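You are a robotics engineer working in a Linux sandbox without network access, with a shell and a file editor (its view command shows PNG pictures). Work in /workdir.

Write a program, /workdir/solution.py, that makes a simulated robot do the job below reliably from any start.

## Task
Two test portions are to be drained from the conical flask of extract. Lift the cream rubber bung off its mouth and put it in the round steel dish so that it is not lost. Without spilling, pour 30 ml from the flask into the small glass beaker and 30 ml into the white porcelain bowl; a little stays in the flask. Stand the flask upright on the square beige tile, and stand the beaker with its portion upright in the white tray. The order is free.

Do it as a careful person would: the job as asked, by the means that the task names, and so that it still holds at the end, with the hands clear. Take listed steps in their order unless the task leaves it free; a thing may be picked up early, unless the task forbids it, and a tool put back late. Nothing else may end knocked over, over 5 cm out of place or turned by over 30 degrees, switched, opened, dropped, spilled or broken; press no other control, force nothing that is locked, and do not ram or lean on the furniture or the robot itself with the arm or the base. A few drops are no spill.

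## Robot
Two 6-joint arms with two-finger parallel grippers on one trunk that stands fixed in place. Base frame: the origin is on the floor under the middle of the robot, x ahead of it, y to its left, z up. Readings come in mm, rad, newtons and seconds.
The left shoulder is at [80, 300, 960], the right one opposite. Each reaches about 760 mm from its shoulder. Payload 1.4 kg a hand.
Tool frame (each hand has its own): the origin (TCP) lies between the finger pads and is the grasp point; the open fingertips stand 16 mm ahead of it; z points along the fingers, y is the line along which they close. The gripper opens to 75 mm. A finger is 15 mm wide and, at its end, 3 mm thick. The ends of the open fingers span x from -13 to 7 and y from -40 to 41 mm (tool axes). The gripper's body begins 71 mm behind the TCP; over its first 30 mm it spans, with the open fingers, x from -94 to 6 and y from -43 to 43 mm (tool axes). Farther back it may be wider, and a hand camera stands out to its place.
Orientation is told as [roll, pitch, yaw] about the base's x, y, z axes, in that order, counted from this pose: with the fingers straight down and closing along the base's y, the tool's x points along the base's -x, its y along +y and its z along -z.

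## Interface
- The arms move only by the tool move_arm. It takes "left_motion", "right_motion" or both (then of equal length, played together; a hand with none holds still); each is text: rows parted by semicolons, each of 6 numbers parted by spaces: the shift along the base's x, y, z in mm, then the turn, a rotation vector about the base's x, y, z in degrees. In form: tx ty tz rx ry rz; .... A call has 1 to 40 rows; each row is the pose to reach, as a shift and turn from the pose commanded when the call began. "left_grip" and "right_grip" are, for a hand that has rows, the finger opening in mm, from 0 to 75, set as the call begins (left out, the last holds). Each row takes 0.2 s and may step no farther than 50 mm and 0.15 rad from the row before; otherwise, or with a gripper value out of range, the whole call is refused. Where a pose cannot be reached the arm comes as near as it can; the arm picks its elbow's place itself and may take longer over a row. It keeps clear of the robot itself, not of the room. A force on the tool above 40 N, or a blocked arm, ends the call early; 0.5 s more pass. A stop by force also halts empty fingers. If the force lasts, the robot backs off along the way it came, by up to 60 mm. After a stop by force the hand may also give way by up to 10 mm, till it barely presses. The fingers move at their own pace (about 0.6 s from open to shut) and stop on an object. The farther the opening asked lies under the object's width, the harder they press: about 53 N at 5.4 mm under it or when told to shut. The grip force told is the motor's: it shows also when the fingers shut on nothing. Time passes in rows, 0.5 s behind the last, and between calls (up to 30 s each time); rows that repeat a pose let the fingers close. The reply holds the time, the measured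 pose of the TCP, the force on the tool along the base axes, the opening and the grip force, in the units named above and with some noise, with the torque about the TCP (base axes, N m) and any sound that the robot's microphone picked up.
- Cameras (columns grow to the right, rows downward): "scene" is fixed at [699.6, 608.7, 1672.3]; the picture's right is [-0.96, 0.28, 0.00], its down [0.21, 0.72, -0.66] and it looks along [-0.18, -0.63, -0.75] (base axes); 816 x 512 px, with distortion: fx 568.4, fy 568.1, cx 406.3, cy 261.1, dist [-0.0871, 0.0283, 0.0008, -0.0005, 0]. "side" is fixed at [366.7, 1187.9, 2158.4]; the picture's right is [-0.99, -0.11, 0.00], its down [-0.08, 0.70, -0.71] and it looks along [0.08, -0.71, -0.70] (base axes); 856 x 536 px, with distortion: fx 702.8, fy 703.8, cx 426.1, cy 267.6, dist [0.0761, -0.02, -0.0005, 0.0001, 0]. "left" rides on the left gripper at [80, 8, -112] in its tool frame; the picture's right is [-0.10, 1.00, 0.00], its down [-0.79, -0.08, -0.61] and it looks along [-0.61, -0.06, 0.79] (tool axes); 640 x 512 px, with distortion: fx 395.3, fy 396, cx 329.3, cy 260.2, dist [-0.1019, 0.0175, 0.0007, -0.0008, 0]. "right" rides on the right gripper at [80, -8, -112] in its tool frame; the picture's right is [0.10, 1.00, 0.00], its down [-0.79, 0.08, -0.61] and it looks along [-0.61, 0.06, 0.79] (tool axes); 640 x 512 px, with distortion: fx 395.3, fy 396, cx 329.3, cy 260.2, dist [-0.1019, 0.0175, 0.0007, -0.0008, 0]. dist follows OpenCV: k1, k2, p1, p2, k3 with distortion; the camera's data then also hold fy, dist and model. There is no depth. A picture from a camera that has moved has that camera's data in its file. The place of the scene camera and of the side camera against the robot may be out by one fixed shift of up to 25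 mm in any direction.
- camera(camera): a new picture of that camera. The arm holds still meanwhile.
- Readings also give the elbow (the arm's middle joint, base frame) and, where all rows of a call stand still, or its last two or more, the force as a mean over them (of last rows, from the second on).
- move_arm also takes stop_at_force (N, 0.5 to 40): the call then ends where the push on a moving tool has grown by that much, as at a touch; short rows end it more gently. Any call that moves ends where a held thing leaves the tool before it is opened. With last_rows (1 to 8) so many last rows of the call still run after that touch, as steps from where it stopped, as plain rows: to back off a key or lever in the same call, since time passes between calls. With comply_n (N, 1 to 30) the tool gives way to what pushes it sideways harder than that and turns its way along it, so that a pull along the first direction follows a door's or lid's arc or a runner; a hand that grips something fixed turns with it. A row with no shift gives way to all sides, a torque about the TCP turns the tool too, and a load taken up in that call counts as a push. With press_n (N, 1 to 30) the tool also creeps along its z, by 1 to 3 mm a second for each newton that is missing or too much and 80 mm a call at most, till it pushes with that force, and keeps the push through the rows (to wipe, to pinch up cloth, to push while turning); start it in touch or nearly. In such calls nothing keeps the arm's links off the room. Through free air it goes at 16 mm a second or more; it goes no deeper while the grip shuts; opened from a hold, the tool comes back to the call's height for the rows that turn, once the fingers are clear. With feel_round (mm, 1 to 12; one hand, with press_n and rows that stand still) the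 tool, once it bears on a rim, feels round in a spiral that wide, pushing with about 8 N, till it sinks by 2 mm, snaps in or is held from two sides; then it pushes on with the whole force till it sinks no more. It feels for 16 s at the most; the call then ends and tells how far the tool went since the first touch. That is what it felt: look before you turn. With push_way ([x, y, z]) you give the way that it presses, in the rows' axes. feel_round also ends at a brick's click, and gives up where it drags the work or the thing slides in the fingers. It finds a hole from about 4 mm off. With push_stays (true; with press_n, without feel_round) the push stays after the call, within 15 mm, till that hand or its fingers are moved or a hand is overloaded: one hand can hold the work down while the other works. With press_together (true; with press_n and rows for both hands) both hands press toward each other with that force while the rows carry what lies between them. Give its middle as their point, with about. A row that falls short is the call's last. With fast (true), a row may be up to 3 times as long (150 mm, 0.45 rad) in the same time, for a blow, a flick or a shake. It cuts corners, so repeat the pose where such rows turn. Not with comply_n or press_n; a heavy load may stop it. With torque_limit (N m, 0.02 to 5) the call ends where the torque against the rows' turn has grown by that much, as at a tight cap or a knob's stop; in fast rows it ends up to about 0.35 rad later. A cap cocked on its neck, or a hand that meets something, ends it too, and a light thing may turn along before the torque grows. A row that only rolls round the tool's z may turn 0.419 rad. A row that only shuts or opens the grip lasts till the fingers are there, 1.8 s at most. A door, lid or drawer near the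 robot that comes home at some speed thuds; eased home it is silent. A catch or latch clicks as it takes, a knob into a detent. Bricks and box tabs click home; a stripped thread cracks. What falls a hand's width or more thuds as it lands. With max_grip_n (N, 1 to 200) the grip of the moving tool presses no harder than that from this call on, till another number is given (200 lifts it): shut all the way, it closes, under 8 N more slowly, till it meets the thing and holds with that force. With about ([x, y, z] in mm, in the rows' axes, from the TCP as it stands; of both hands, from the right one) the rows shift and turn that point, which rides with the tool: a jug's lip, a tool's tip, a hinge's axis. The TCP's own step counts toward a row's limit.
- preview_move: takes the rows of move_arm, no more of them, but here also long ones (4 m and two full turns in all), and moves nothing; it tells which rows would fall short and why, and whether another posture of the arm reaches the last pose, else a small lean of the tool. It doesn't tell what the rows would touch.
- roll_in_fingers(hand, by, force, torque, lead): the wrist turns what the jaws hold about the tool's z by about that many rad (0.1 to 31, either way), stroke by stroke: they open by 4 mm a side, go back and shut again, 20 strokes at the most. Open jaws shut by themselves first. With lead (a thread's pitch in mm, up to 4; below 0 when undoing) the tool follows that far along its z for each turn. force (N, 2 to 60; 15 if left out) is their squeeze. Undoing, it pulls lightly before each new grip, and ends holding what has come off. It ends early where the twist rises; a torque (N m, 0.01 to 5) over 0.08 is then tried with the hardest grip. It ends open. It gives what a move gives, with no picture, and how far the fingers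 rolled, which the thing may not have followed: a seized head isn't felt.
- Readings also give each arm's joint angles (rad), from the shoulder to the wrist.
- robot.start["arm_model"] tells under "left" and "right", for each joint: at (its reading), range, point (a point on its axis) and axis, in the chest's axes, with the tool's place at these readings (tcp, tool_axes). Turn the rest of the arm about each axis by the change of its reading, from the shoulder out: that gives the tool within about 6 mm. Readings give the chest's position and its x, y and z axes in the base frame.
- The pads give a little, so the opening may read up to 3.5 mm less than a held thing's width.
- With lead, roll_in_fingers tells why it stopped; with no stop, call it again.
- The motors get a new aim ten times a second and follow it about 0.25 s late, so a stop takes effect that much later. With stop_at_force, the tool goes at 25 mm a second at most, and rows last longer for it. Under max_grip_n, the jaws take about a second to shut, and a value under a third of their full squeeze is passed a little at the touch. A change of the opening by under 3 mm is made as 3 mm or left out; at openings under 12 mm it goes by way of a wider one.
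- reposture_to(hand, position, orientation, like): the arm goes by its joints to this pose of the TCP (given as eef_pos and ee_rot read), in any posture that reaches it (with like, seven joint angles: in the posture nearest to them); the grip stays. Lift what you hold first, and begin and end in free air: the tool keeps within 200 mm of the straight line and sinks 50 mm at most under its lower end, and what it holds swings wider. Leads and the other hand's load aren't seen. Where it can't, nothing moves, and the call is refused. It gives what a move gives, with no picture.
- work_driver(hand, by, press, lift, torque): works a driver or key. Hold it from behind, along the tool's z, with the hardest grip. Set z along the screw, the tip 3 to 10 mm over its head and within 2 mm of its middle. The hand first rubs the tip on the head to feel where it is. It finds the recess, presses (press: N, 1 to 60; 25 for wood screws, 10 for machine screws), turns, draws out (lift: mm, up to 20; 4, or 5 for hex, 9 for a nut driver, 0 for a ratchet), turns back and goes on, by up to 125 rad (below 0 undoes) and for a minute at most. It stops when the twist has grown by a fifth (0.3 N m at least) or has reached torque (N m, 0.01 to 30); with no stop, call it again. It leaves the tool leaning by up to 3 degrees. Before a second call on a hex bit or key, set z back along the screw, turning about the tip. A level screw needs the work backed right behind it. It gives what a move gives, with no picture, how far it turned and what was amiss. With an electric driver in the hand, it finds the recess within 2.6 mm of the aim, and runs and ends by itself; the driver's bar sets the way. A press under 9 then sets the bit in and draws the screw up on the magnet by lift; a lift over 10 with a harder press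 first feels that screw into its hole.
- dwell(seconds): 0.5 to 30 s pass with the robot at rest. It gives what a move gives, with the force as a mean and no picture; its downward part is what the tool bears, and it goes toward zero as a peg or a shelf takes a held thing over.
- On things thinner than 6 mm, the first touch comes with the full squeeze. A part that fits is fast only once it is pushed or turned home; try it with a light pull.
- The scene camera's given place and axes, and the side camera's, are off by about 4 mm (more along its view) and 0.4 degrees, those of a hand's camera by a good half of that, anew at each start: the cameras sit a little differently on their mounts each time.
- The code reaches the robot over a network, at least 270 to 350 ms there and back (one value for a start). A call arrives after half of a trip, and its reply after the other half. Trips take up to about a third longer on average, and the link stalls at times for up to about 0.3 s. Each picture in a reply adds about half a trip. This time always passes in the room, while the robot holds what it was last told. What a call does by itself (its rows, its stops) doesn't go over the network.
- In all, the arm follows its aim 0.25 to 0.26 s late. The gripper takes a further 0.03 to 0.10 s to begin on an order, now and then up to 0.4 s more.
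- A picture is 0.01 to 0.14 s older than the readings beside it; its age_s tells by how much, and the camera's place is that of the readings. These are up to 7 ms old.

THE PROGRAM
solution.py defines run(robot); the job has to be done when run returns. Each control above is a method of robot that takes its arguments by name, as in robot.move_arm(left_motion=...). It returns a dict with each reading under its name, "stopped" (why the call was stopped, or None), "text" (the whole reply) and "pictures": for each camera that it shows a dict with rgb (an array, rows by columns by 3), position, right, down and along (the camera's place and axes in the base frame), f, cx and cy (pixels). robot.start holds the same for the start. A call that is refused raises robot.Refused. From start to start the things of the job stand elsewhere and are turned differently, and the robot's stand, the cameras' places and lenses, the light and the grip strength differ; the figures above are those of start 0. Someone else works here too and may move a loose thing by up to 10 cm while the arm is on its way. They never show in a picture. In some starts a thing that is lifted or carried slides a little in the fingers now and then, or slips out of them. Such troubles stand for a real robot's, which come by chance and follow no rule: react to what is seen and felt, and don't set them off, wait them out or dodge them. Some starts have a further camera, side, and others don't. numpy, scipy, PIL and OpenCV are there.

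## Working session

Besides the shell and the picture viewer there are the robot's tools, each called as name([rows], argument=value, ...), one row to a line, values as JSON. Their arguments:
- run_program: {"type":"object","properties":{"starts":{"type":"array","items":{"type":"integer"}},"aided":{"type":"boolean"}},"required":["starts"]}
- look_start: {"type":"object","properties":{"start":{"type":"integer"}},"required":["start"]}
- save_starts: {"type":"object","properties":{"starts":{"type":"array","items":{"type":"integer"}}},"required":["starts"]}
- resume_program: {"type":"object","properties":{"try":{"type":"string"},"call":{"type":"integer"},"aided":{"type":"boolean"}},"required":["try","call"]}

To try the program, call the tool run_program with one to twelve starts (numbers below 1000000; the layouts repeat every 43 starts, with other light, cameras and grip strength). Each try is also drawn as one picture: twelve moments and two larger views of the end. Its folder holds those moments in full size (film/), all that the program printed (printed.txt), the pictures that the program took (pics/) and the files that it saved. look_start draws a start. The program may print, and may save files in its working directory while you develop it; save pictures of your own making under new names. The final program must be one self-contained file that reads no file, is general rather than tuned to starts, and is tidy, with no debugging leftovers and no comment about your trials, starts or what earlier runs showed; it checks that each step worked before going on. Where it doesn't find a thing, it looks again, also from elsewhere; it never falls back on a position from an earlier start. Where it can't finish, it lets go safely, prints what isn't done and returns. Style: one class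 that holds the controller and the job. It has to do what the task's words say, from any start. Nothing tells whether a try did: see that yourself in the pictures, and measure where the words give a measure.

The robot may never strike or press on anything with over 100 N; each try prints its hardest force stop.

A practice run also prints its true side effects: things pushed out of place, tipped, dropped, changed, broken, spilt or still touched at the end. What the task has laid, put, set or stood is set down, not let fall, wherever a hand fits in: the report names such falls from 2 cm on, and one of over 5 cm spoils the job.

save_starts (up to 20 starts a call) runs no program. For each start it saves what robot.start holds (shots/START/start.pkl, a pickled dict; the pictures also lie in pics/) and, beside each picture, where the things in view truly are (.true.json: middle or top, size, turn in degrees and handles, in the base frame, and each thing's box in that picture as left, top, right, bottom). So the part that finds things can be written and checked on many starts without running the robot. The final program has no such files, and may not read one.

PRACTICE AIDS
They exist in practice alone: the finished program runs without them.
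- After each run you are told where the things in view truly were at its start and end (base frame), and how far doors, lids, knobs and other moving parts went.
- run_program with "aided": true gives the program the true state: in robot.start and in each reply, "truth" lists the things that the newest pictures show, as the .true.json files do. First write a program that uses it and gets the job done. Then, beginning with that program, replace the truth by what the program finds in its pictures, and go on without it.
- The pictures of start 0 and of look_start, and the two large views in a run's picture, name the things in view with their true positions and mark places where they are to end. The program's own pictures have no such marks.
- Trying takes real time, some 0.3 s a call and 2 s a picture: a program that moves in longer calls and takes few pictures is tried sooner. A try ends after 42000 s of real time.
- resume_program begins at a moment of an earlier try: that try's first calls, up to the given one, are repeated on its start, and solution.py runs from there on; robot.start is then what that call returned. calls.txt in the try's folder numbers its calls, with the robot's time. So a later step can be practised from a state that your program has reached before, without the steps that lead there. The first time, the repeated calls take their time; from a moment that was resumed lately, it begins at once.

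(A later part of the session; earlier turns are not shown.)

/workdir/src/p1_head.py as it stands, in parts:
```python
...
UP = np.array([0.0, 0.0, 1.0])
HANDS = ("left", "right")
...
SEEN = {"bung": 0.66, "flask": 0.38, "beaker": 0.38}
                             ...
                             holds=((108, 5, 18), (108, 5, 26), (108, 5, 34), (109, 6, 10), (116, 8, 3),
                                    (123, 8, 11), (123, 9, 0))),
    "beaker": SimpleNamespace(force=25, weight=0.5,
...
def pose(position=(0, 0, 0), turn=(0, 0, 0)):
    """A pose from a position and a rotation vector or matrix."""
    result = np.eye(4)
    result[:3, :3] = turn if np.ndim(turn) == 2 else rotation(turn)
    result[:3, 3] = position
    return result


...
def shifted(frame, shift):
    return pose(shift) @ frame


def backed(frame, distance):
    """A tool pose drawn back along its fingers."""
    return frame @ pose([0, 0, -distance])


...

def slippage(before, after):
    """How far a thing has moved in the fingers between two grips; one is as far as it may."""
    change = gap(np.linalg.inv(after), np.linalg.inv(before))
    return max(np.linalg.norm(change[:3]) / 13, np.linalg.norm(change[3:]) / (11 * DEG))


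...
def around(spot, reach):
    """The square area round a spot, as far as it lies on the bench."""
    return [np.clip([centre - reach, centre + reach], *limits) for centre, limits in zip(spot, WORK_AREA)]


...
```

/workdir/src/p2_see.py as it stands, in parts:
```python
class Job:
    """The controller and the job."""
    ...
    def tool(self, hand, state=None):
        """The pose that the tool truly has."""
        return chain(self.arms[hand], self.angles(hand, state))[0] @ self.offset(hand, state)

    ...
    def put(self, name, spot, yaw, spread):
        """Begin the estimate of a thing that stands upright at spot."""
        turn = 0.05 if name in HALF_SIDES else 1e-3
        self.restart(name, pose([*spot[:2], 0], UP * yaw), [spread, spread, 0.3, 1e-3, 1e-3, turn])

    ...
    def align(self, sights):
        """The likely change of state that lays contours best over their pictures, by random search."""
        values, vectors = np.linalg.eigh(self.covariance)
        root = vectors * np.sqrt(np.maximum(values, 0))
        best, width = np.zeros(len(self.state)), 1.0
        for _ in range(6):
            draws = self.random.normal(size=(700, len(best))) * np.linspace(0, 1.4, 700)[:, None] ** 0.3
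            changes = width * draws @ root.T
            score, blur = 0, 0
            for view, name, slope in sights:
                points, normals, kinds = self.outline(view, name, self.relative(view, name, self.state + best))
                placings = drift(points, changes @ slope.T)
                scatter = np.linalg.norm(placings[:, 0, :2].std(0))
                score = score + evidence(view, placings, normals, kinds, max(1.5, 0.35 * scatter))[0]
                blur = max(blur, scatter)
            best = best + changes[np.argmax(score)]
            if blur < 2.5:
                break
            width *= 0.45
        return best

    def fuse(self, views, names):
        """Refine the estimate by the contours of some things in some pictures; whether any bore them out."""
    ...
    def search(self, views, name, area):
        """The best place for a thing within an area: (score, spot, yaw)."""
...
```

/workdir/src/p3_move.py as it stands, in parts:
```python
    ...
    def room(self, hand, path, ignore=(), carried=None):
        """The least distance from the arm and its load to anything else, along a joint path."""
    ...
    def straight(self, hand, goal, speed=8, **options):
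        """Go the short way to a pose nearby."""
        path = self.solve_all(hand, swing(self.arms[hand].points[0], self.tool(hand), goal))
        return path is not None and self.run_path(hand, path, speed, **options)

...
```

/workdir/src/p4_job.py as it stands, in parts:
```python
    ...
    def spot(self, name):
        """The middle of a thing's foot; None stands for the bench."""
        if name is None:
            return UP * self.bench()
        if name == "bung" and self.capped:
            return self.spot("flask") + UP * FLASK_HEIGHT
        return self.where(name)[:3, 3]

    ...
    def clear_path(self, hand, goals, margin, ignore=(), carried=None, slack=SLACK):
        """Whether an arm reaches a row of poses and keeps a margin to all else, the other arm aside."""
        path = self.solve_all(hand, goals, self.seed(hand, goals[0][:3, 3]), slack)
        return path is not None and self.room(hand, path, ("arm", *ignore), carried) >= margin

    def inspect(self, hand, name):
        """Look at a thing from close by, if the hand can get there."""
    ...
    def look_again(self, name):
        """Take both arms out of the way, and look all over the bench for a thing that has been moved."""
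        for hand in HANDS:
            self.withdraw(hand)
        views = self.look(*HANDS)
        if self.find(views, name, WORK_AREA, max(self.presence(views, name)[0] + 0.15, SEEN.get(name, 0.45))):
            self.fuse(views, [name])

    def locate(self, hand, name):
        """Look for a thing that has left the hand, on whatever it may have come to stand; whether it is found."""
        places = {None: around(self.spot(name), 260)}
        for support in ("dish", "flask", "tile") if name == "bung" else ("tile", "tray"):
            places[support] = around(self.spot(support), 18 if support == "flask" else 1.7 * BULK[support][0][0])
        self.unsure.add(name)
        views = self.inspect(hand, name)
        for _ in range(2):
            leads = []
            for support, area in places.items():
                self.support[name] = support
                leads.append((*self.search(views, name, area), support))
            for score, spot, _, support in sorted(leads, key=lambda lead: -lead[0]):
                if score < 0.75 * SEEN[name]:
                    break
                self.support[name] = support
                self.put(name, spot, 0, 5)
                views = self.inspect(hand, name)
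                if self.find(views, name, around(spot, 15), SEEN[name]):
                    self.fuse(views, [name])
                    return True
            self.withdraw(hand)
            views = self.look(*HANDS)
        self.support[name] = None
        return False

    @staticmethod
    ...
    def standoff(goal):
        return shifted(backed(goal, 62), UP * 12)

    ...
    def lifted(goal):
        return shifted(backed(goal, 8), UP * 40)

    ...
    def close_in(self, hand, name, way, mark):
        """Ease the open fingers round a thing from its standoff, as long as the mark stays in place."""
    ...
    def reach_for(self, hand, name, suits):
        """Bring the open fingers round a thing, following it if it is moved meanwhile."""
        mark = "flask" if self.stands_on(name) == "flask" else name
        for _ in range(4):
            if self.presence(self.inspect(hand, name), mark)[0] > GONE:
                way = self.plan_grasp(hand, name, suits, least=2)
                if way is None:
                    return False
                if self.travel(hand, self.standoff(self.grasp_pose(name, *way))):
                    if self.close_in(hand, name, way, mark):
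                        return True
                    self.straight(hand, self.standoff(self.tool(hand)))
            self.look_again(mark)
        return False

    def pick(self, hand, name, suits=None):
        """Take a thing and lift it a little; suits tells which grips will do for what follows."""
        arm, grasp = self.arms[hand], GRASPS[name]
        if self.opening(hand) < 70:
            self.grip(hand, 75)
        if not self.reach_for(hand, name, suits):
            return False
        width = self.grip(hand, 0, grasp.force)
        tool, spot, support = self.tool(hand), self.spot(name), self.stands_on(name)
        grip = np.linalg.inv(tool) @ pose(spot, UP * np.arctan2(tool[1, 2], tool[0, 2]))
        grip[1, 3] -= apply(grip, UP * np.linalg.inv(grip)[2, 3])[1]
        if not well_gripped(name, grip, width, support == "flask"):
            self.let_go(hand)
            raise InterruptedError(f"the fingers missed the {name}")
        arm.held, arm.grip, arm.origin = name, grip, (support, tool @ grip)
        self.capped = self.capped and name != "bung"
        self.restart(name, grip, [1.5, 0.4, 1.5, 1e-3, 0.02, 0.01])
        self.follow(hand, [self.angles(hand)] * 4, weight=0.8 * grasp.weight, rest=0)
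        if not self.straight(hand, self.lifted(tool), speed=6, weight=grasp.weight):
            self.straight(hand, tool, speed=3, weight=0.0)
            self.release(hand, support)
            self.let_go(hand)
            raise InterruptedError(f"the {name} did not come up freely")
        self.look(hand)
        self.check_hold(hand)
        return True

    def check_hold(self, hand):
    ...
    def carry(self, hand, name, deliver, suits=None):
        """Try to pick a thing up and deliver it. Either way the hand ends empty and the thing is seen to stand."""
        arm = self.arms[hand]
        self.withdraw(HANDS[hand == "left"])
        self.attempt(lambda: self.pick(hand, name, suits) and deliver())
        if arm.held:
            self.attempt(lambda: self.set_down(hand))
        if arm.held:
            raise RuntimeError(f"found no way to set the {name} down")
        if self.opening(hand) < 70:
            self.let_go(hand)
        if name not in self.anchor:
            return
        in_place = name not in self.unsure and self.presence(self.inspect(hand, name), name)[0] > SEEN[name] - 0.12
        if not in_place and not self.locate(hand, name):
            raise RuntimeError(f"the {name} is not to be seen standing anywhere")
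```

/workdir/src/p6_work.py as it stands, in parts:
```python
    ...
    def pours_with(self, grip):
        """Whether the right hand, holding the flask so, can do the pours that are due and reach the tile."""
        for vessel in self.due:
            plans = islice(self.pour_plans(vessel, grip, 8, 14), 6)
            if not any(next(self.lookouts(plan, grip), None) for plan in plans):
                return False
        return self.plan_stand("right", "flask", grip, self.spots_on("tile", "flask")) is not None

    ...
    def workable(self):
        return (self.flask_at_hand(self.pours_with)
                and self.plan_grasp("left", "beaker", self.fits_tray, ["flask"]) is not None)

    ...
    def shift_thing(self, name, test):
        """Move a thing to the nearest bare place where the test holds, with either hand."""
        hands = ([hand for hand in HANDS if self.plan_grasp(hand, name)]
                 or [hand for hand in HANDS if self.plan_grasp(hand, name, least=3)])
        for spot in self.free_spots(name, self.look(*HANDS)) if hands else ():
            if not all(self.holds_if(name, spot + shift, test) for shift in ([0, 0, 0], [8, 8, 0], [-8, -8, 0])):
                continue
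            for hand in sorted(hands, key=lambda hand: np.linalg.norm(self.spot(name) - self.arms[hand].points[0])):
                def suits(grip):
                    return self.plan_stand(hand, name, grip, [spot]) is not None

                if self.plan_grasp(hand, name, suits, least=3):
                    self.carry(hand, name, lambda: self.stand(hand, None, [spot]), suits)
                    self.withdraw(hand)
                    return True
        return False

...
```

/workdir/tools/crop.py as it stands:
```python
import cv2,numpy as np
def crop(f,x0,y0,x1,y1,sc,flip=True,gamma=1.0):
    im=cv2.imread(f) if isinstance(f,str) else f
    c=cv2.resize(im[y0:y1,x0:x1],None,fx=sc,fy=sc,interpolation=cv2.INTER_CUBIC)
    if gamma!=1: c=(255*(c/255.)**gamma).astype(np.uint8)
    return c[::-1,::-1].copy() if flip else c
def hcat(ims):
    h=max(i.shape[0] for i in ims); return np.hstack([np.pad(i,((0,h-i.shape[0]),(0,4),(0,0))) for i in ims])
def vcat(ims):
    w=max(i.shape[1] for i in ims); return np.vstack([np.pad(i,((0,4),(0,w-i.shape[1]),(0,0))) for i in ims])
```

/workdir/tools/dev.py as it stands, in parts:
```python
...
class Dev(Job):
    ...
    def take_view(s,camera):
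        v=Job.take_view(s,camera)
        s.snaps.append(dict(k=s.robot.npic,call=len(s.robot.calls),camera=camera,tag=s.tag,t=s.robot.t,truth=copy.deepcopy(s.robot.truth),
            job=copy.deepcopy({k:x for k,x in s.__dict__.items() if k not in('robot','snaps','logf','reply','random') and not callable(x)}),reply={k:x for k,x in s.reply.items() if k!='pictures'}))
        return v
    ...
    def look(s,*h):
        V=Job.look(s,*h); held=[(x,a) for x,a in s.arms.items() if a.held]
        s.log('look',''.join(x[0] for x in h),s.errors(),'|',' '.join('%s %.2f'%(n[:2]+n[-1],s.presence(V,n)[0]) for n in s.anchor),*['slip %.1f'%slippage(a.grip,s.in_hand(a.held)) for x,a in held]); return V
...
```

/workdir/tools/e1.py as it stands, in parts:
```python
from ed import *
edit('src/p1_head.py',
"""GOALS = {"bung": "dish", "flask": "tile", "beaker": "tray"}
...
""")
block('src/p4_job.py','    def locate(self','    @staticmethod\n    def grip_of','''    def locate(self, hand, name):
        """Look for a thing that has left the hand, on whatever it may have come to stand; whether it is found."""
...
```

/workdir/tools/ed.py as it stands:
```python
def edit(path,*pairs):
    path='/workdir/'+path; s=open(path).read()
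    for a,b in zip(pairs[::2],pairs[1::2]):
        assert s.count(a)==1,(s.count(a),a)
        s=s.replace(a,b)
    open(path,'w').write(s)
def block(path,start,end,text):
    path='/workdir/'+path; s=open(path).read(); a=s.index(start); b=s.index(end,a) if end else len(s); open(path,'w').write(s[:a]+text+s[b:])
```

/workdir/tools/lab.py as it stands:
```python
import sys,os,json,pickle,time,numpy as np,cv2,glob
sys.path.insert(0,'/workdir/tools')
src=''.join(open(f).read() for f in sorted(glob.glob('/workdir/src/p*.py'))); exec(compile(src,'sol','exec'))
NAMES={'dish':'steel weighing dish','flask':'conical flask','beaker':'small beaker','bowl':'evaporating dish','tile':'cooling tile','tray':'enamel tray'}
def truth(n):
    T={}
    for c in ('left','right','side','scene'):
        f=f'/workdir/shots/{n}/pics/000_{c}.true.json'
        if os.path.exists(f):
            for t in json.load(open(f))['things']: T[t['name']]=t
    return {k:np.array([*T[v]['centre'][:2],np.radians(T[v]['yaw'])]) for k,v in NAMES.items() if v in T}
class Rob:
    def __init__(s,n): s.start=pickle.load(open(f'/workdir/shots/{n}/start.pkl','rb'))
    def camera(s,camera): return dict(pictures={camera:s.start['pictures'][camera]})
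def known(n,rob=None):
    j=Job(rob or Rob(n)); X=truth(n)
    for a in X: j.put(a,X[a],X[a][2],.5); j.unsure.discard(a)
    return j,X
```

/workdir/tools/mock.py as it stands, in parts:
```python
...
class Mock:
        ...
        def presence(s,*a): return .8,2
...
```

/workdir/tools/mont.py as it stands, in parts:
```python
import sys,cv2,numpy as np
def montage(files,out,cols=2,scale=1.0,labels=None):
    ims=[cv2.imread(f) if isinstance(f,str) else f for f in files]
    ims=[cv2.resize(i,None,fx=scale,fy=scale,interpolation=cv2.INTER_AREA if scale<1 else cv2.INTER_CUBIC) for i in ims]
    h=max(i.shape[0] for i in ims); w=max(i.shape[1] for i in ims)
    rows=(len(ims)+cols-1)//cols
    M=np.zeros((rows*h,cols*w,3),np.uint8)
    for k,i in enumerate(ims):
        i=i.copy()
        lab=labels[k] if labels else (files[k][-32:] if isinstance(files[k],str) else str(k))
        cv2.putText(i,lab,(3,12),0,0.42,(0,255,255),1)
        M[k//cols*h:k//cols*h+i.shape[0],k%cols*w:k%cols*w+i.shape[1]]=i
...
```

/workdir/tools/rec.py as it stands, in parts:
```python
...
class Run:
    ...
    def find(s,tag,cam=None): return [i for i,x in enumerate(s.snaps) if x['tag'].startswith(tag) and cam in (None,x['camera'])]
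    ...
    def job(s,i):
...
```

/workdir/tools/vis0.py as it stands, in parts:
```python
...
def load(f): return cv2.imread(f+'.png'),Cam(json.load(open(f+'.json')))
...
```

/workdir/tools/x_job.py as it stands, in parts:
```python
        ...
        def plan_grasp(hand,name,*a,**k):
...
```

```bash
cd /workdir; for r in 008_start25 009_start25 012_start25 017_start68; do echo == $r; grep -vE 'travel.*False' runs/$r/log.txt 2>/dev/null| grep -E 'flask|grip|settle|SHORT' | cut -c1-150 | head -24; done
```

```text
== 008_start25
== 009_start25
== 012_start25
  94   44.7 #27 p20       settle left -> 0.9 [699, 123, 843] dip 35 w 75.0 err [-0.0, -0.4, -0.3] 0.3
  99   50.2 #28 p20      grip left -> 52.3 [699, 124, 842] dip 35 w 52.3
 160   75.3 #45 p30       settle left -> 5.6 [705, 59, 853] dip 35 w 52.3 err [0.1, 0.5, -5.6] 0.2
 170   80.9 #47 p30       grip left -> 75.0 [705, 60, 839] dip 35 w 75.0
 310  146.9 #76 p49       settle left -> 1.3 [804, 109, 910] dip 0 w 75.0 err [-0.2, 0.6, 1.2] 0.3
 310  146.9 #76 p49      reach_for left flask -> True [804, 109, 910] dip 0 w 75.0
 315  149.2 #77 p49      grip left -> 38.2 [804, 109, 911] dip 0 w 38.2
 336  154.2 #82 p52     pick left flask -> True [796, 116, 942] dip 1 w 38.2
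 407  179.7 #94 p59       settle left -> 1.5 [700, -33, 911] dip 1 w 37.0 err [0.1, 0.3, 1.5] 0.5
 422  185.6 #96 p59       grip left -> 75.0 [701, -33, 908] dip 0 w 75.0
 451  193.5 #101 p62    carry left flask -> None [571, 23, 975] dip 48 w 75.0
 464  200.6 #102 p62   shift_thing flask -> True 
 547  226.5 #119 p74     settle right -> 1.1 [703, -42, 942] dip 24 w 75.0 err [0.4, -0.5, 0.5] 0.4
 559  231.6 #120 p74    grip right -> 31.7 [703, -41, 942] dip 24 w 31.7
 681  264.8 #140 p86    settle right -> 1.3 [548, -151, 823] dip 46 w 30.9 err [-0.6, 0.6, 1.0] 0.2
 695  269.7 #142 p86    grip right -> 47.9 [546, -150, 814] dip 46 w 47.9
 709  275.1 #144 p86    grip right -> 75.0 [546, -150, 877] dip 46 w 75.0
 808  304.1 #164 p101     settle right -> 1.5 [695, -41, 904] dip 3 w 75.0 err [-0.4, -1.2, -0.6] 0.3
 808  304.1 #164 p101    reach_for right flask -> True [695, -41, 904] dip 3 w 75.0
 815  308.7 #165 p101    grip right -> 36.8 [695, -41, 902] dip 3 w 36.8
 834  313.7 #170 p104   pick right flask -> True [688, -43, 937] dip 4 w 36.8
== 017_start68
  95   47.4 #27 p20       settle left -> 1.4 [700, 120, 844] dip 35 w 75.1 err [-0.6, -0.7, -1.1] 0.2
 101   50.7 #28 p20      grip left -> 52.1 [700, 120, 842] dip 35 w 52.1
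 172   75.0 #45 p30       settle left -> 3.8 [704, 58, 842] dip 35 w 52.1 err [1.6, 1.1, 3.3] 0.4
 183   79.4 #47 p30       grip left -> 75.1 [706, 59, 840] dip 34 w 75.1
 375  150.0 #74 p49      reach_for left flask -> False [607, 153, 1012] dip 49 w 75.1
 375  150.0 #74 p49     pick left flask -> False [607, 153, 1012] dip 49 w 75.1
 388  155.2 #78 p52    carry left flask -> None [605, 149, 1010] dip 49 w 75.1
 397  161.6 #79 p52   shift_thing flask -> True 
 460  161.6 #83 p56   shift_thing flask -> False 
 463  161.6 #83 p56   shift_thing flask -> False 
 587  209.7 #92 p63   shift_thing flask -> False 
 590  209.7 #92 p63   shift_thing flask -> False 
 714  257.4 #101 p70   shift_thing flask -> False 
 717  257.4 #101 p70   shift_thing flask -> False 
 849  304.8 #110 p77   shift_thing flask -> False 
 851  304.8 #110 p77   shift_thing flask -> False 
 970  370.7 #131 p92     settle left -> 1.2 [705, 59, 843] dip 35 w 75.1 err [-0.3, -0.8, -0.8] 0.3
 976  376.2 #132 p92    grip left -> 52.4 [705, 59, 842] dip 35 w 52.4
1049  402.9 #148 p102     settle left -> 1.5 [658, 280, 850] dip 37 w 52.1 err [-1.3, -0.2, -0.7] 0.2
1059  407.7 #150 p102     grip left -> 75.1 [656, 278, 843] dip 37 w 75.1
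```

```bash
cd /workdir; cat tools/v2.py tools/rec.py | head -70; ls runs/019_start111/pics | sed -n 100,115p; ls runs/019_start68/pics | sed -n 66,78p
```

```text
# v2.py half scale cols RUN:name:i,j  -- crop round the TRUE place
from rec import *
NAMES={'dish':'steel weighing dish','flask':'conical flask','beaker':'small beaker','bowl':'evaporating dish','tile':'cooling tile','tray':'enamel tray','bung':'rubber bung'}
def true_at(R,i,j,name):
    T=R.snaps[i]['truth']; off=np.mean([apply(j.where(n),UP*BULK[n][-1][1]/2)-T[NAMES[n]]['centre'] for n in('tile','bowl')],0)
    return np.array(T[NAMES[name]]['centre'])+off
if __name__=='__main__':
    half,sc,cols=float(sys.argv[1]),float(sys.argv[2]),int(sys.argv[3]); ims=[];tags=[]
    for a in sys.argv[4:]:
        r,name,idx=a.split(':'); R=Run(r)
        for i in map(int,idx.split(',')):
            j,v=R.view(i); p=apply(np.linalg.inv(j.eye(v)),true_at(R,i,j,name)); c=project(v,p); s=v.focal[0]/p[2]
            h=half*s; M=np.array([[sc/s,0,(h-c[0])*sc/s],[0,sc/s,(h-c[1])*sc/s]])
            im=cv2.warpAffine(v.rgb[...,::-1],M,(int(2*half*sc),)*2,flags=cv2.INTER_CUBIC); im=(255*(im/255.)**0.8).astype(np.uint8)
            ims.append(im[::-1,::-1].copy() if v.camera in HANDS else im); tags.append('%s %d %s'%(r[9:],i,v.camera))
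    montage(ims,'/workdir/view/a.png',cols,1.0,tags)
from lab import *
from mont import montage
from crop import *
class Run:
    def __init__(s,name):
        s.dir='/workdir/runs/'+name; R=pickle.load(open(s.dir+'/rec.pkl','rb')); s.snaps=R['snaps']; s.calls=R['calls']
        s.files=sorted(glob.glob(s.dir+'/pics/*.png'),key=lambda f:int(os.path.basename(f).split('_')[0]))
        s.files=[f for f in s.files if not os.path.basename(f).startswith('000_')]
    def find(s,tag,cam=None): return [i for i,x in enumerate(s.snaps) if x['tag'].startswith(tag) and cam in (None,x['camera'])]
    def file(s,i): return s.files[s.snaps[i]['k']-1]
    def job(s,i):
        import copy
        x=s.snaps[i]; j=Job.__new__(Job); j.__dict__.update(copy.deepcopy(x['job'])); j.reply=x['reply']; j.random=np.random.default_rng(0); s.at=i; j.robot=s; return j
    def camera(s,camera):
        i=s.at
        while s.snaps[i]['camera']!=camera: i+=1
        d=dict(s.calls[s.snaps[i]['call']-1][2]['pictures'][camera]); d['rgb']=cv2.imread(s.file(i))[...,::-1]; s.at=i; return dict(pictures={camera:d})
    def view(s,i):
        j=s.job(i); return j,j.take_view(s.snaps[i]['camera'])
079_left.png
081_scene.json
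081_scene.png
082_side.json
082_side.png
083_left.json
083_left.png
090_scene.json
090_scene.png
091_side.json
091_side.png
092_left.json
092_left.png
093_right.json
093_right.png
095_scene.json
049_side.png
050_left.json
050_left.png
058_scene.json
058_scene.png
059_side.json
059_side.png
060_left.json
060_left.png
063_scene.json
063_scene.png
064_side.json
064_side.png
```

```bash
cd /workdir/tools; export OMP_NUM_THREADS=1 OPENBLAS_NUM_THREADS=1; python3 v2.py 110 1.5 4 019_start111:flask:101,102,103,104,105,106 019_start68:flask:66,67,68,69,70,71
```

```text
(no output)
```

View /workdir/view/a.png

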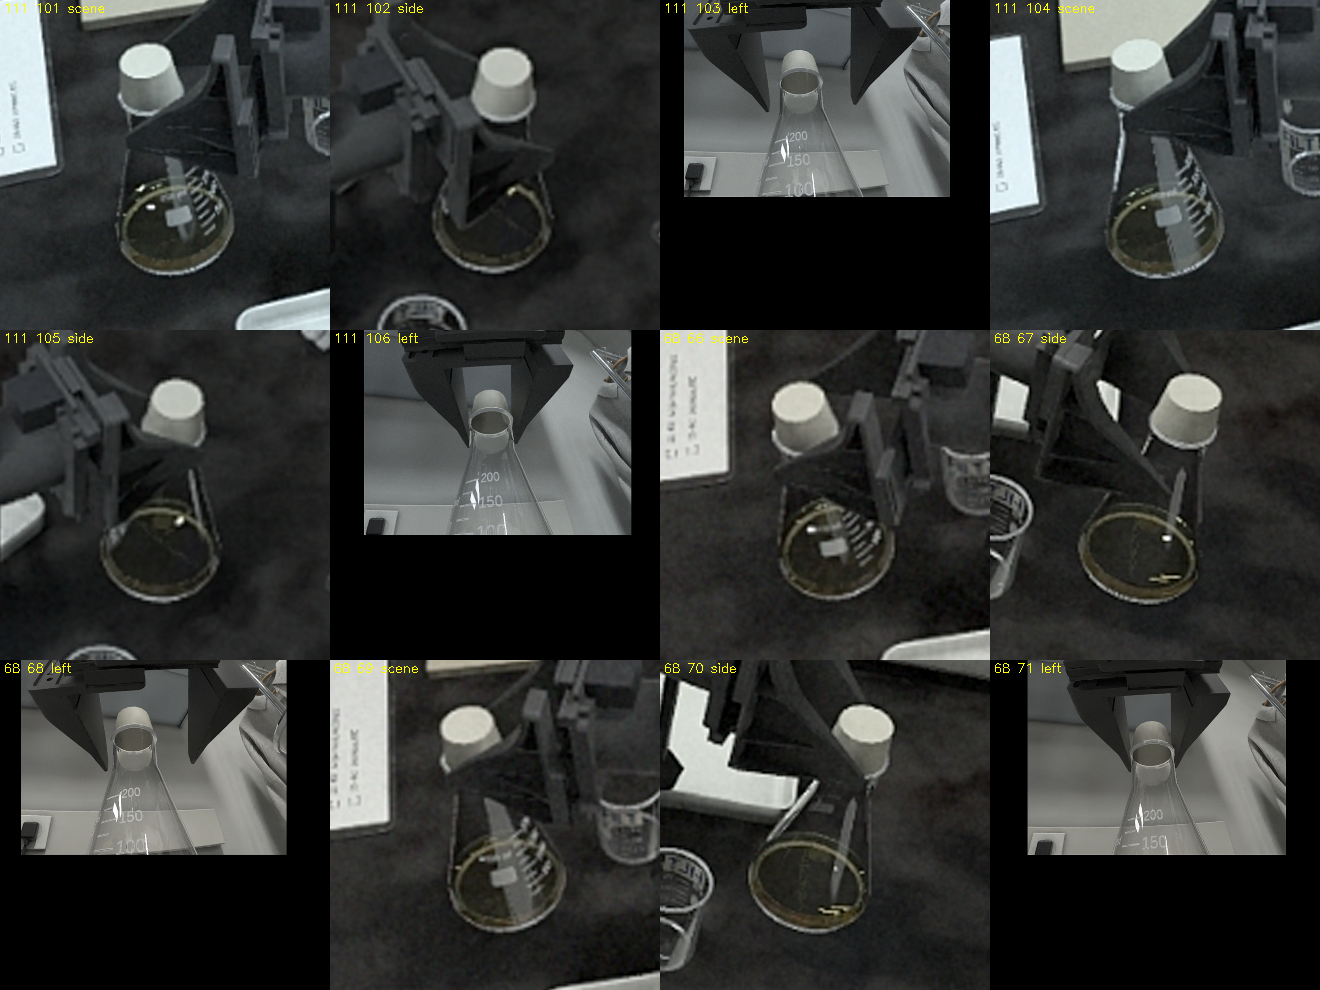

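```bash
cd /workdir; grep -vE 'travel.*False' runs/019_start74/log.txt | grep -B6 -A3 TROUBLE | sed 's/try\[.*flk\[/flk[/' | cut -c1-200; echo; grep -vE 'travel.*False' runs/019_start61/log.txt | sed 's/try\[.*flk\[/flk[/' | cut -c1-170 | sed -n 1,60p | grep -E 'look|DROP|locate|stow|TROUBLE'
```

```text
 258  117.3 #68 p45       look l  flk[-6,3,-2] ber[-7,-1,-2] | try 0.86 tie 0.93 bol 0.74 dih 0.69 flk 0.81 ber 0.63
 260  121.1 #69 p45       settle left -> 1.5 [723, 141, 896] dip 18 w 75.1 err [-0.8, -0.8, -0.9] 0.2
 260  121.1 #69 p45      reach_for left flask -> True [723, 141, 896] dip 18 w 75.1
 265  123.7 #70 p45      grip left -> 37.0 [723, 140, 896] dip 18 w 37.0
 277  128.8 #72 p45      straight left -> True [715, 142, 931] dip 18 w 37.7 err [0.1, 0.4, 7.3] 0.6
 286  128.8 #75 p48      look l  flk[-4,3,-2] tilt 2.5/1 ber[-7,-1,-2] | try 0.83 tie 0.93 bol 0.78 dih 0.70 flk 0.54 ber 0.67 slip 1.6
 286  128.8 #75 p48     TROUBLE the flask slid in the fingers
 298  128.8 #79 p52       look lr  flk[-6,3,-2] tilt 2.3/1 ber[-7,-1,-1] | try 0.66 tie 0.95 bol 0.81 dih 0.71 flk 0.69 ber 0.68 slip 1.6
 304  136.4 #80 p52       straight left -> True [727, 139, 934] dip 20 w 37.7 err [0.1, -0.2, -9.2] 1.0
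 312  136.4 #83 p55       look l  flk[-6,4,-4] tilt 0.9/2 ber[-7,-2,-1] | try 0.78 tie 0.92 bol 0.77 dih 0.70 flk 0.74 ber 0.69 slip 1.6
--
 627  256.6 #152 p99     look r  flk[-4,4,-1] ber[-4,-1,-1] | try 0.83 tie 0.91 bol 0.76 dih 0.58 flk 0.70 ber 0.71
 642  263.7 #155 p99     settle right -> 4.2 [649, 133, 900] dip 3 w 75.1 err [0.6, -0.2, 4.1] 0.5
 642  263.7 #155 p99    reach_for right flask -> True [649, 133, 900] dip 3 w 75.1
 647  266.2 #156 p99    grip right -> 36.3 [648, 133, 900] dip 3 w 36.3
 659  271.2 #158 p99    straight right -> True [641, 129, 934] dip 4 w 38.1 err [-0.5, 1.2, 6.1] 0.5
 668  271.2 #161 p102    look r  flk[-1,4,-1] tilt 2.7/5 ber[-4,-1,0] | try 0.92 tie 0.92 bol 0.56 dih 0.57 flk 0.66 ber 0.70 slip 1.2
 668  271.2 #161 p102   TROUBLE the flask slid in the fingers
 681  271.2 #165 p106     look lr  flk[-2,2,-1] tilt 3.6/5 ber[-4,-1,-1] | try 0.84 tie 0.92 bol 0.89 dih 0.65 flk 0.74 ber 0.76 slip 1.3
 688  279.0 #166 p106     straight right -> True [645, 134, 934] dip 6 w 38.1 err [1.1, -2.1, -8.7] 1.0
 696  279.0 #169 p109     look r  flk[-5,3,1] tilt 1.3/2 ber[-4,-1,-1] | try 0.92 tie 0.92 bol 0.55 dih 0.59 flk 0.63 ber 0.70 slip 1.2

  40   17.9 #10 p7     look r  flk[-8,-1,1] ber[-7,-3,1] | try 0.78 tie 0.79 bol 0.93 dih 0.70 flk 0.84 ber 0.77
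  51   22.8 #14 p10     look r  flk[-9,-1,1] ber[-7,-3,1] | try 0.76 tie 0.64 bol 0.91 dih 0.72 flk 0.70 ber 0.57
  61   27.8 #18 p13     look r  flk[-9,-1,1] ber[-7,-3,1] | try 0.79 tie 0.64 bol 0.89 dih 0.78 flk 0.58 ber 0.58
  70   31.9 #22 p16     look r  flk[-9,-1,1] ber[-7,-3,1] | try 0.80 tie 0.67 bol 0.89 dih 0.82 flk 0.43 ber 0.57
  96   43.8 #28 p19    look r  flk[-9,-1,1] ber[-7,-3,1] bug[-8,-2,2] tilt 0.3/0 | try 0.84 tie 0.62 bol 0.91 dih 0.80 flk 0.77 ber 0.57 bug 0.64 slip 0.0
 105   49.8 #29 p19   DROP
 112   53.8 #31 p19   TROUBLE the bung slipped out of the fingers
 131   62.0 #37 p22    look r  flk[-9,-1,1] ber[-7,-3,1] bug[3,95,-2] | try 0.76 tie 0.90 bol 0.95 dih 0.77 flk 0.64 ber 0.71 bug -0.14
 142   66.8 #41 p25    look r  flk[-11,0,1] ber[-9,-2,2] bug[-8,1,-2] | try 0.79 tie 0.89 bol 0.95 dih 0.74 flk 0.65 ber 0.74 bug 0.82
 142   66.8 #41 p25   locate right bung -> True [470, -205, 921] dip 58 w 75.0
 152   70.8 #45 p28     look r  flk[-11,0,1] ber[-9,-1,2] bug[-10,0,-2] | try 0.79 tie 0.89 bol 0.94 dih 0.75 flk 0.65 ber 0.74 bug 0.86
 163   75.5 #49 p31     look r  flk[-11,0,1] ber[-9,-1,2] bug[-10,-1,-2] | try 0.85 tie 0.90 bol 0.93 dih 0.62 flk 0.65 ber 0.74 bug 0.86
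 176   80.5 #53 p34     look r  flk[-12,0,2] ber[-10,-1,2] bug[-10,0,-1] | try 0.83 tie 0.86 bol 0.93 dih 0.62 flk 0.58 ber 0.74 bug 0.66
 187   84.9 #57 p37     look r  flk[-12,0,2] ber[-10,-1,2] bug[-11,0,-1] | try 0.83 tie 0.76 bol 0.93 dih 0.60 flk 0.49 ber 0.74 bug 0.65
 216   98.2 #64 p40    look r  flk[-12,0,2] ber[-10,-1,2] bug[-10,0,-1] tilt 0.2/96 | try 0.82 tie 0.73 bol 0.93 dih 0.68 flk 0.59 ber 0.74 bug 0.49 slip 0.0
 232  103.2 #69 p44    look lr  flk[-13,-1,2] ber[-11,-2,2] bug[-10,-1,-2] tilt 8.5/105 | try 0.75 tie 0.84 bol 0.93 dih 0.77 flk 0.66 ber 0.70 bug 0.43 slip 0.0
 246  108.4 #73 p47    look r  flk[-13,-1,2] ber[-11,-2,2] bug[-10,0,-2] tilt 9.3/105 | try 0.74 tie 0.72 bol 0.92 dih 0.54 flk 0.62 ber 0.69 bug 0.41 slip 0.0
 266  122.0 #78 p47   stow_bung right -> True [526, -121, 882] dip 46 w 75.0
 276  124.6 #82 p50   look r  flk[-12,-1,2] ber[-10,-2,2] bug[-12,0,-3] | try 0.76 tie 0.88 bol 0.95 dih 0.66 flk 0.58 ber 0.69 bug 0.72
```

```bash
cd /workdir; python3 - <<'E'
import pickle,glob,numpy as np
for d in sorted(glob.glob('runs/01[2-9]_*')):
    try: R=pickle.load(open(d+'/rec.pkl','rb'))
    except Exception: continue
    last={}
    for i,s in enumerate(R['snaps']):
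        for n,t in s['truth'].items():
            if n in('steel weighing dish','evaporating dish','cooling tile','enamel tray') and 'centre' in t:
                c=np.array(t['centre'])
                if n in last and np.linalg.norm(c-last[n])>8: print(d,i,s['t'],n,last[n],c)
                last[n]=c
E
grep -o 'dih\[[^]]*\]' runs/019_start61/log.txt | tr '\n' ' '
```

```text
runs/015_start15 155 401.4 evaporating dish [496.  11. 805.] [524.  48. 883.]
runs/015_start6 202 524.1 evaporating dish [571. -68. 805.] [547. -18. 874.]
runs/015_start8 107 258.8 evaporating dish [497. -85. 805.] [505. -84. 812.]
runs/015_start8 122 281.4 evaporating dish [509. -80. 812.] [513. -68. 805.]
runs/015_start8 171 448.4 evaporating dish [513. -68. 805.] [542. -36. 879.]
runs/017_start71 48 141.0 steel weighing dish [ 540. -184.  805.] [ 514. -252.  805.]
runs/017_start71 48 141.0 evaporating dish [552. -57. 805.] [514. -67. 805.]
runs/017_start71 55 155.6 steel weighing dish [ 514. -253.  805.] [ 507. -298.  805.]
runs/017_start71 59 163.2 steel weighing dish [ 507. -298.  805.] [ 531. -308.  805.]
runs/019_start61 31 80.5 steel weighing dish [ 502. -190.  805.] [ 535. -122.  805.]
dih[-6,-1,1] dih[-7,-1,1] dih[-7,-1,1] dih[-8,-1,1] dih[-8,-1,1] dih[-7,1,1] dih[-9,1,1] dih[-9,1,1] dih[-10,2,1] dih[-9,1,1] dih[-10,1,1] dih[-9,1,1] dih[-10,0,1] dih[-10,1,2] dih[-11,0,2] 
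```

```bash
cd /workdir; cp -r src tools/src_019; cat tools/m1.py tools/ed.py; cat tools/mock.py | head -150
```

```text
from mock import *
for n in map(int,sys.argv[1:]):
    r=Mock(n); t0=time.time(); out=['%2d'%n]
    class J(blind(Job,n)):
        def carry(s,h,name,*a):
            p=s.spot(name); t=time.time(); Job.carry(s,h,name,*a); out.append('%s%s>%s'%(h[0].upper(),name[:2],s.support[name] or (s.spot(name)[:2].round().astype(int).tolist())))
        def arrange(s):
            t=time.time(); Job.arrange(s); out.append('arr%ds'%(time.time()-t))
        def take_position(s,v,k):
            p=Job.take_position(s,v,k)
            if p is None: out.append(v+' NONE'); return p
            e=(s.tool('left')@s.arms['left'].mount)[:3,3]-s.spot(v)-UP*17
            out.append('%s(%d,%d,%d|d%d e%d f%.2f)'%(v[:2],round(p.side/DEG),round((p.heading-p.side-s.heading('right',s.spot(v)))/DEG),p.fall,np.linalg.norm(e),np.degrees(np.arcsin(e[2]/np.linalg.norm(e))),next(s.lookouts(p,s.in_hand('flask')),[9])[0])); return p
    j=J(r)
    import io,contextlib; f=io.StringIO()
    with contextlib.redirect_stdout(f): j.work()
    print(*out,f.getvalue().replace('\n',' '),'sim %d real %d'%(r.t,time.time()-t0),flush=True)
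def edit(path,*pairs):
    path='/workdir/'+path; s=open(path).read()
    for a,b in zip(pairs[::2],pairs[1::2]):
        assert s.count(a)==1,(s.count(a),a)
        s=s.replace(a,b)
    open(path,'w').write(s)
def block(path,start,end,text):
    path='/workdir/'+path; s=open(path).read(); a=s.index(start); b=s.index(end,a) if end else len(s); open(path,'w').write(s[:a]+text+s[b:])
from lab import *
import lab
class Mock:
    def __init__(s,n):
        s.start=pickle.load(open(f'/workdir/shots/{n}/start.pkl','rb')); s.start['truth']=[]
        for c in ('scene','left','right','side'): s.start['truth']+=json.load(open(f'/workdir/shots/{n}/pics/000_{c}.true.json'))['things']
        s.A={h:make_arm(s.start,h) for h in HANDS}; s.q={h:a.zero.copy() for h,a in s.A.items()}; s.t=0; s.n=0; s.p={h:a.zero.copy() for h,a in s.A.items()}; s.w={h:75. for h in HANDS}; s.job=None; s.calls=0; s.Refused=KeyboardInterrupt
    def rep(s):
        r={k:v for k,v in s.start.items() if k not in('pictures','arm_model')}; r['t']=round(s.t,1); r['stopped']=None
        for h,a in s.A.items():
            q=s.p[h]-(s.job.sag(h,s.p[h],s.job.arms[h].weight) if s.job else 0)
            r[h+'_joint angles']=np.insert(q,2,0).round(3); r[h+'_grip_width']=s.w[h]; r[h+'_eef_pos']=chain(a,q)[0][:3,3]
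        return r
    def move_arm(s,**k):
        s.calls+=1; assert s.calls<1500
        for h,a in s.A.items():
            if h+'_motion' in k:
                T=chain(a,s.q[h])[0]; rows=np.array([[float(v) for v in r.split()] for r in k[h+'_motion'].split(';')]); assert len(rows)<=40
                last=T
                for r in rows:
                    G=pose(T[:3,3]+r[:3],rotation(r[3:]*DEG)@T[:3,:3]); g=gap(G,last); last=G
                    assert np.linalg.norm(g[:3])<50 and np.linalg.norm(g[3:])<.15,g
                    s.q[h],ok=solve_arm(a,G,s.q[h]); s.t+=.2; s.p[h]=np.clip(s.p[h],s.q[h]-.9*FRICTION,s.q[h]+.9*FRICTION)
                    if not ok and np.linalg.norm(gap(G,chain(a,s.q[h])[0])[:3])>3: print('mock: short row',h,round(s.t),s.q[h].round(2))
            if h+'_grip' in k:
                s.w[h]=k[h+'_grip']
                if s.w[h]==0:
                    z=s.job.tool(h)[2,3]-BENCH; s.w[h]=31.5 if z>140 else 52 if np.linalg.norm((s.job.tool(h)[:3,3]-s.job.spot('beaker'))[:2])<20 else np.interp(z,[26,102],[74,37.5])
        s.t+=.9; return s.rep()
    def dwell(s,seconds): s.t+=seconds+.4; return s.rep()
    def camera(s,camera): s.n+=1; s.t+=.5; return dict(stopped=None,pictures={camera:s.start['pictures'][camera]},truth=s.start['truth'])
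def blind(cls,n):
    X=truth(n)
    class B(cls):
        def __init__(s,r):
            cls.__init__(s,r); m=getattr(r,"r",r); m.job=s; s._m=None
        def look(s,*h): getattr(s.robot,"r",s.robot).n+=len(h)+2; return []
        def presence(s,*a): return .8,2
        def gauge(s,v):
            s.out=max(getattr(s,'out',0),(s.tilt()/DEG-89.5)*5); s.got=getattr(s,'got',{}); s.got[v]=s.out-sum(x for k,x in s.got.items() if k!=v); return s.got[v]-(ASTIR[v] if s.tilt()>1 else 0)
        def bare(s,*a): return True
        def survey(s):
            for h in HANDS: assert s.travel(h,s.rest_pose(h))
            for a in X: s.put(a,X[a],X[a][2],.5); s.unsure.discard(a)
    return B
```

```bash
cd /workdir/tools; export OMP_NUM_THREADS=1 OPENBLAS_NUM_THREADS=1; python3 - <<'E'
from ed import *
edit('tools/m1.py',"        def arrange(s):","""        def close_in(s,h,name,way,m):
            if name=='flask': out.append(str(way[1]).replace(' ',''))
            return Job.close_in(s,h,name,way,m)
        def arrange(s):""")
edit('src/p1_head.py',"(123, 8, 11), (123, 9, 0))),","(114, 11, 7), (114, 13, 4))),",
'''def slippage(before, after):''','''def firm(grip):
    """Whether a thing with this pose in the tool's frame lies between the pads, not just the fingertips."""
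    return np.linalg.inv(grip)[0, 3] > -9.8


def slippage(before, after):''')
edit('src/p4_job.py','''    def pick(self, hand, name, suits=None):
        """Take a thing and lift it a little; suits tells which grips will do for what follows."""
''','''    def nearer(self, hand):
        """A pose for the held thing a little nearer to the arm than it stood, or None if there is no room."""
        arm = self.arms[hand]
        for distance in (35, 25, 15):
            frame = arm.origin[1] @ pose([-distance, 0, 0])
            goal = frame @ np.linalg.inv(arm.grip)
            if (self.clear_path(hand, [goal], 6, ["bench"])
                    and self.clear_path(hand, [self.standoff(goal)], 6, (), (None, None))):
                return frame
        return None

    def pick(self, hand, name, suits=None):
        """Take a thing and lift it a little; suits tells which grips will do for what follows.

        What only the fingertips reach stays just clear of the bench, to be set down nearer by.
        """
''','''        if not self.straight(hand, self.lifted(tool), speed=6, weight=grasp.weight):
''','''        nearer = None if support or firm(grip) else self.nearer(hand)
        raised = self.lifted(tool) if nearer is None else shifted(backed(tool, 5), UP * 18)
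        if not self.straight(hand, raised, speed=6, weight=grasp.weight):
''','''did not come up freely")
''','''did not come up freely")
        if nearer is not None:
            arm.origin = None, nearer
            raise InterruptedError(f"only the fingertips reach the {name}")
''')
block('src/p4_job.py','''        if name not in self.anchor:
            return
''',None,'''        self.check_stand(hand, "flask" if name == "bung" and self.capped else name)

    def check_stand(self, hand, name):
        """Make sure where a thing stands after it was handled. The flask may have lost its bung meanwhile."""
        stoppered = name == "flask" and self.capped
        views = [] if name in self.unsure else self.inspect(hand, name)
        if not views or self.presence(views, name)[0] < SEEN[name] - 0.12:
            self.capped = self.capped and not stoppered
            views = self.locate(hand, name)
        if stoppered:
            self.capped = False
            without = self.presence(views, name)[0]
            self.capped = True
            self.capped = self.presence(views, name)[0] > without - 0.2
        if stoppered and not self.capped:
            self.put("bung", self.spot(name), 0, 5)
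            self.locate(hand, "bung")
''')
edit('src/p4_job.py','''on whatever it may have come to stand; whether it is found."""''','''on whatever it may have come to stand; gives views of it."""''',
'''                    self.fuse(views, [name])
                    return True
''','''                    self.fuse(views, [name])
                    return views
''','''        self.support[name] = None
        return False
''','''        self.support[name] = None
        raise RuntimeError(f"the {name} is not to be seen standing anywhere")
''')
edit('src/p6_work.py','''can do the pours that are due and reach the tile."""
''','''can do the pours that are due and reach the tile."""
        if not firm(grip):
            return False
''','''        for _ in range(4):
            if self.workable():''','''        for _ in range(6):
            if self.workable():''')
edit('tools/mock.py',"len(h)+2; return []","len(h)+2; return [None]")
E
(python3 m1.py $(seq 0 19) > /tmp/ma.txt 2>&1 &  python3 m1.py $(seq 20 39) > /tmp/mb.txt 2>&1; wait); cat /tmp/ma.txt /tmp/mb.txt | sed -E 's/(be|bo)\([^)]*\) //g; s/arr[0-9]+s //g; s/, with .* bowl//'
```

```text
 0 Rbu>dish (108,5,18) Rfl>tile Lbe>tray done  sim 235 real 4
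 1 Rbu>dish (108,5,18) Rfl>tile Lbe>tray done  sim 237 real 4
 2 Lbu>dish (116,8,3) Rfl>tile Lbe>tray done  sim 244 real 5
 3 Rbu>dish (108,5,18) Rfl>tile Lbe>tray done  sim 229 real 5
 4 Rbu>dish (108,5,26) Rfl>tile Lbe>tray done  sim 238 real 6
 5 Rbu>dish (116,8,3) Rfl>tile Lbe>tray done  sim 233 real 7
 6 Rbu>dish (108,5,26) Rfl>tile Lbe>tray done  sim 232 real 5
 7 Rbu>dish (108,5,26) Rfl>tile Lbe>tray done  sim 230 real 5
 8 Rbu>dish (108,5,18) Rfl>tile Lbe>tray done  sim 234 real 6
 9 Rbu>dish (108,5,18) Rfl>tile Lbe>tray done  sim 236 real 4
10 Rbu>dish (108,5,18) Rfl>tile Lbe>tray done  sim 233 real 3
11 (108,5,18) Lfl>[683, 59] Rbu>dish (108,5,18) Rfl>tile Lbe>tray done  sim 280 real 16
12 Lbu>dish (114,13,4) Rfl>[731, 19] (109,6,10) Rfl>tile Lbe>tray only the fingertips reach the flask; taking it anew done  sim 280 real 23
13 (114,13,4) Lfl>[752, 35] (108,5,18) Lfl>[582, -67] Rbu>dish (109,6,10) Rfl>tile Lbe>tray only the fingertips reach the flask; taking it anew done  sim 325 real 54
14 Rbu>dish (108,5,26) Rfl>tile Lbe>tray done  sim 234 real 5
15 Rbu>dish (108,5,18) Rfl>tile Lbe>tray done  sim 233 real 3
16 (116,8,3) Rfl>[735, -13] Rbu>dish (109,6,10) Rfl>tile Lbe>tray done  sim 284 real 19
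17 Rbu>dish (108,5,26) Rfl>tile Lbe>tray done  sim 238 real 4
18 Rbu>dish (108,5,18) Rfl>tile Lbe>tray done  sim 234 real 3
19 Rbu>dish (108,5,26) Rfl>tile Lbe>tray done  sim 239 real 4
20 Rbu>dish (108,5,18) Rfl>tile Lbe>tray done  sim 232 real 4
21 Rbu>dish (108,5,26) Rfl>tile Lbe>tray done  sim 235 real 5
22 Rbu>dish (108,5,26) Rfl>tile Lbe>tray done  sim 236 real 4
23 Lbe>[580, 135] (108,5,18) Lfl>[708, 34] Rbu>dish (108,5,18) Rfl>tile Lbe>tray done  sim 318 real 21
24 Rbu>dish (108,5,18) Rfl>tile Lbe>tray done  sim 232 real 4
25 Lbe>[705, 85] (114,11,7) Lfl>[783, 110] (109,6,10) Lfl>[733, -17] Lbe>[655, 85] Rbu>dish (109,6,10) Rfl>tile Lbe>tray only the fingertips reach the flask; taking it anew done  sim 412 real 121
26 (109,6,10) Rfl>[732, -14] Rbu>dish (108,5,18) Rfl>tile Lbe>tray done  sim 283 real 14
27 Rbu>dish (108,5,26) Rfl>tile Lbe>tray done  sim 238 real 5
28 (108,5,18) Lfl>[708, 9] Rbu>dish (108,5,26) Rfl>tile Lbe>tray done  sim 280 real 11
29 Rbu>dish (108,5,18) Rfl>tile Lbe>tray done  sim 237 real 4
30 (116,8,3) Rfl>[711, -13] Rbu>dish (108,5,18) Rfl>tile Lbe>tray done  sim 281 real 11
31 Lbu>dish (108,5,18) Lfl>[657, 134] (109,6,10) Rfl>tile Lbe>tray done  sim 285 real 16
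32 Rbu>dish (109,6,10) Rfl>tile Lbe>tray done  sim 238 real 6
33 (109,6,10) Lfl>[707, 9] Rbu>dish (108,5,18) Rfl>tile Lbe>tray done  sim 281 real 8
34 Rbu>dish (108,5,18) Rfl>tile Lbe>tray done  sim 233 real 4
35 Lbe>[604, 110] (109,6,10) Lfl>[531, -92] Rbu>dish (108,5,18) Rfl>tile Lbe>tray done  sim 321 real 30
36 Rbu>dish (108,5,26) Rfl>tile Lbe>tray done  sim 234 real 4
37 Rbu>dish (108,5,26) Rfl>tile Lbe>tray done  sim 238 real 5
38 Lbu>dish (108,5,18) Lfl>[681, 85] (108,5,18) Rfl>tile Lbe>tray done  sim 280 real 14
39 Rbu>dish (108,5,18) Rfl>tile Lbe>tray done  sim 236 real 4
```

```bash
cd /workdir/tools; export OMP_NUM_THREADS=1 OPENBLAS_NUM_THREADS=1; python3 - <<'E'
from ed import *
edit('src/p6_work.py',"hands = ([hand for hand in HANDS if self.plan_grasp(hand, name)]","hands = ([hand for hand in HANDS if self.plan_grasp(hand, name, firm)]")
E
cat > q11.py <<'E'
from rec import *
for r in sys.argv[1:]:
    R=Run(r); out=[]; S=R.snaps
    groups=[]; i=0
    while i<len(S):
        k=i
        while k+1<len(S) and S[k+1]['call']==S[k]['call']+1 and S[k+1]['camera']!='scene': k+=1
        if S[i]['camera']=='scene' and k+1<len(S): groups.append(range(i,k+1))
        i=k+1
    for g in groups:
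        x=S[g[-1]+1]['job']
        if not x['capped'] or 'flask' not in x['anchor'] or any(a.held=='flask' for a in S[g[0]]['job']['arms'].values()) or 'flask' not in S[g[0]]['job']['anchor']: continue
        j=R.job(g[0]); hs=[S[i]['camera'] for i in g if S[i]['camera'] in HANDS]
        if min(np.linalg.norm((j.tool(h)[:3,3]-j.spot('flask'))[:2]) for h in HANDS)<90: continue
        if len(out)>9: break
        V=j.look(*hs); a=j.presence(V,'flask')[0]; j.capped=False; b=j.presence(V,'flask')[0]
        out.append('%d:%.2f/%.2f'%(g[0],a,b))
    print(r,*out,flush=True)
E
python3 q11.py 019_start44 019_start51 019_start71 019_start74 019_start76 017_start56 017_start73 > /tmp/a.txt 2>&1 &
python3 - <<'E'
from rec import *
for r,idx in (('019_start68',(72,75,78)),('019_start111',(107,113,116))):
    R=Run(r)
    for i in idx:
        j=R.job(i); V=[j.take_view(R.snaps[i+k]['camera']) for k in range(3)]; j.unsure.add('flask')
        for v in V: j.fuse([v],['tray','tile','bowl','dish','beaker'])
        j.capped=False; j.support['flask']=None; s=j.search(V,'flask',around(j.spot('flask'),260)); j.find(V,'flask',around(s[1],15),.3); j.fuse(V,['flask']); b=j.presence(V,'flask')[0]; j.capped=True; a=j.presence(V,'flask')[0]; j.capped=False
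        j.put('bung',j.spot('flask'),0,5); j.unsure.add('bung')
        print(r,i,s[:2],'%.2f/%.2f'%(a,b),j.search(V,'bung',around(j.spot('flask'),260))[:2])
E
wait; cat /tmp/a.txt
```

```text
019_start68 72 (np.float64(0.5731486121312134), array([734.97782608, 119.47730251])) 0.47/0.57 (np.float64(0.4620954041533182), array([484.53975324, 371.81778179]))
019_start68 75 (np.float64(0.5881745377758972), array([734.47782608, 119.72730251])) 0.37/0.59 (np.float64(0.41759014459533345), array([484.83744286, 370.19209552]))
019_start68 78 (np.float64(0.6262216288938428), array([734.9099695 , 118.65529982])) 0.29/0.64 (np.float64(0.4658568014739393), array([484.62741325, 365.54978003]))
019_start111 107 (np.float64(0.7858332586866075), array([805.43933281, 119.36742782])) 0.33/0.81 (np.float64(0.9152890857514661), array([584.54075017, 102.92490333]))
019_start111 113 (np.float64(0.8008645150869612), array([804.93933281, 119.61742782])) 0.34/0.81 (np.float64(0.9134209038845614), array([583.61188246, 103.25849367]))
019_start111 116 (np.float64(0.7353847994217797), array([804.93933281, 119.61742782])) 0.19/0.79 (np.float64(0.9086329073640084), array([583.63791519, 103.26189927]))
019_start44 4:0.79/0.51 10:0.79/0.54 14:0.81/0.55
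019_start51 4:0.80/0.54
019_start71 4:0.78/0.54 8:0.74/0.48 30:0.74/0.44 33:0.80/0.49 45:0.78/0.54 49:0.82/0.49 61:0.78/0.54 65:0.81/0.49
019_start74 4:0.85/0.56
019_start76 4:0.85/0.53 8:0.81/0.53 30:0.83/0.51 33:0.86/0.52 45:0.86/0.53 49:0.87/0.52
017_start56 4:0.77/0.49 8:0.71/0.52 11:0.50/0.33 14:0.65/0.49 17:0.66/0.49 20:0.64/0.48 23:0.69/0.48 27:0.60/0.46 30:0.74/0.60 33:0.78/0.52
017_start73 4:0.83/0.51 8:0.79/0.51 30:0.86/0.52 33:0.86/0.53
```

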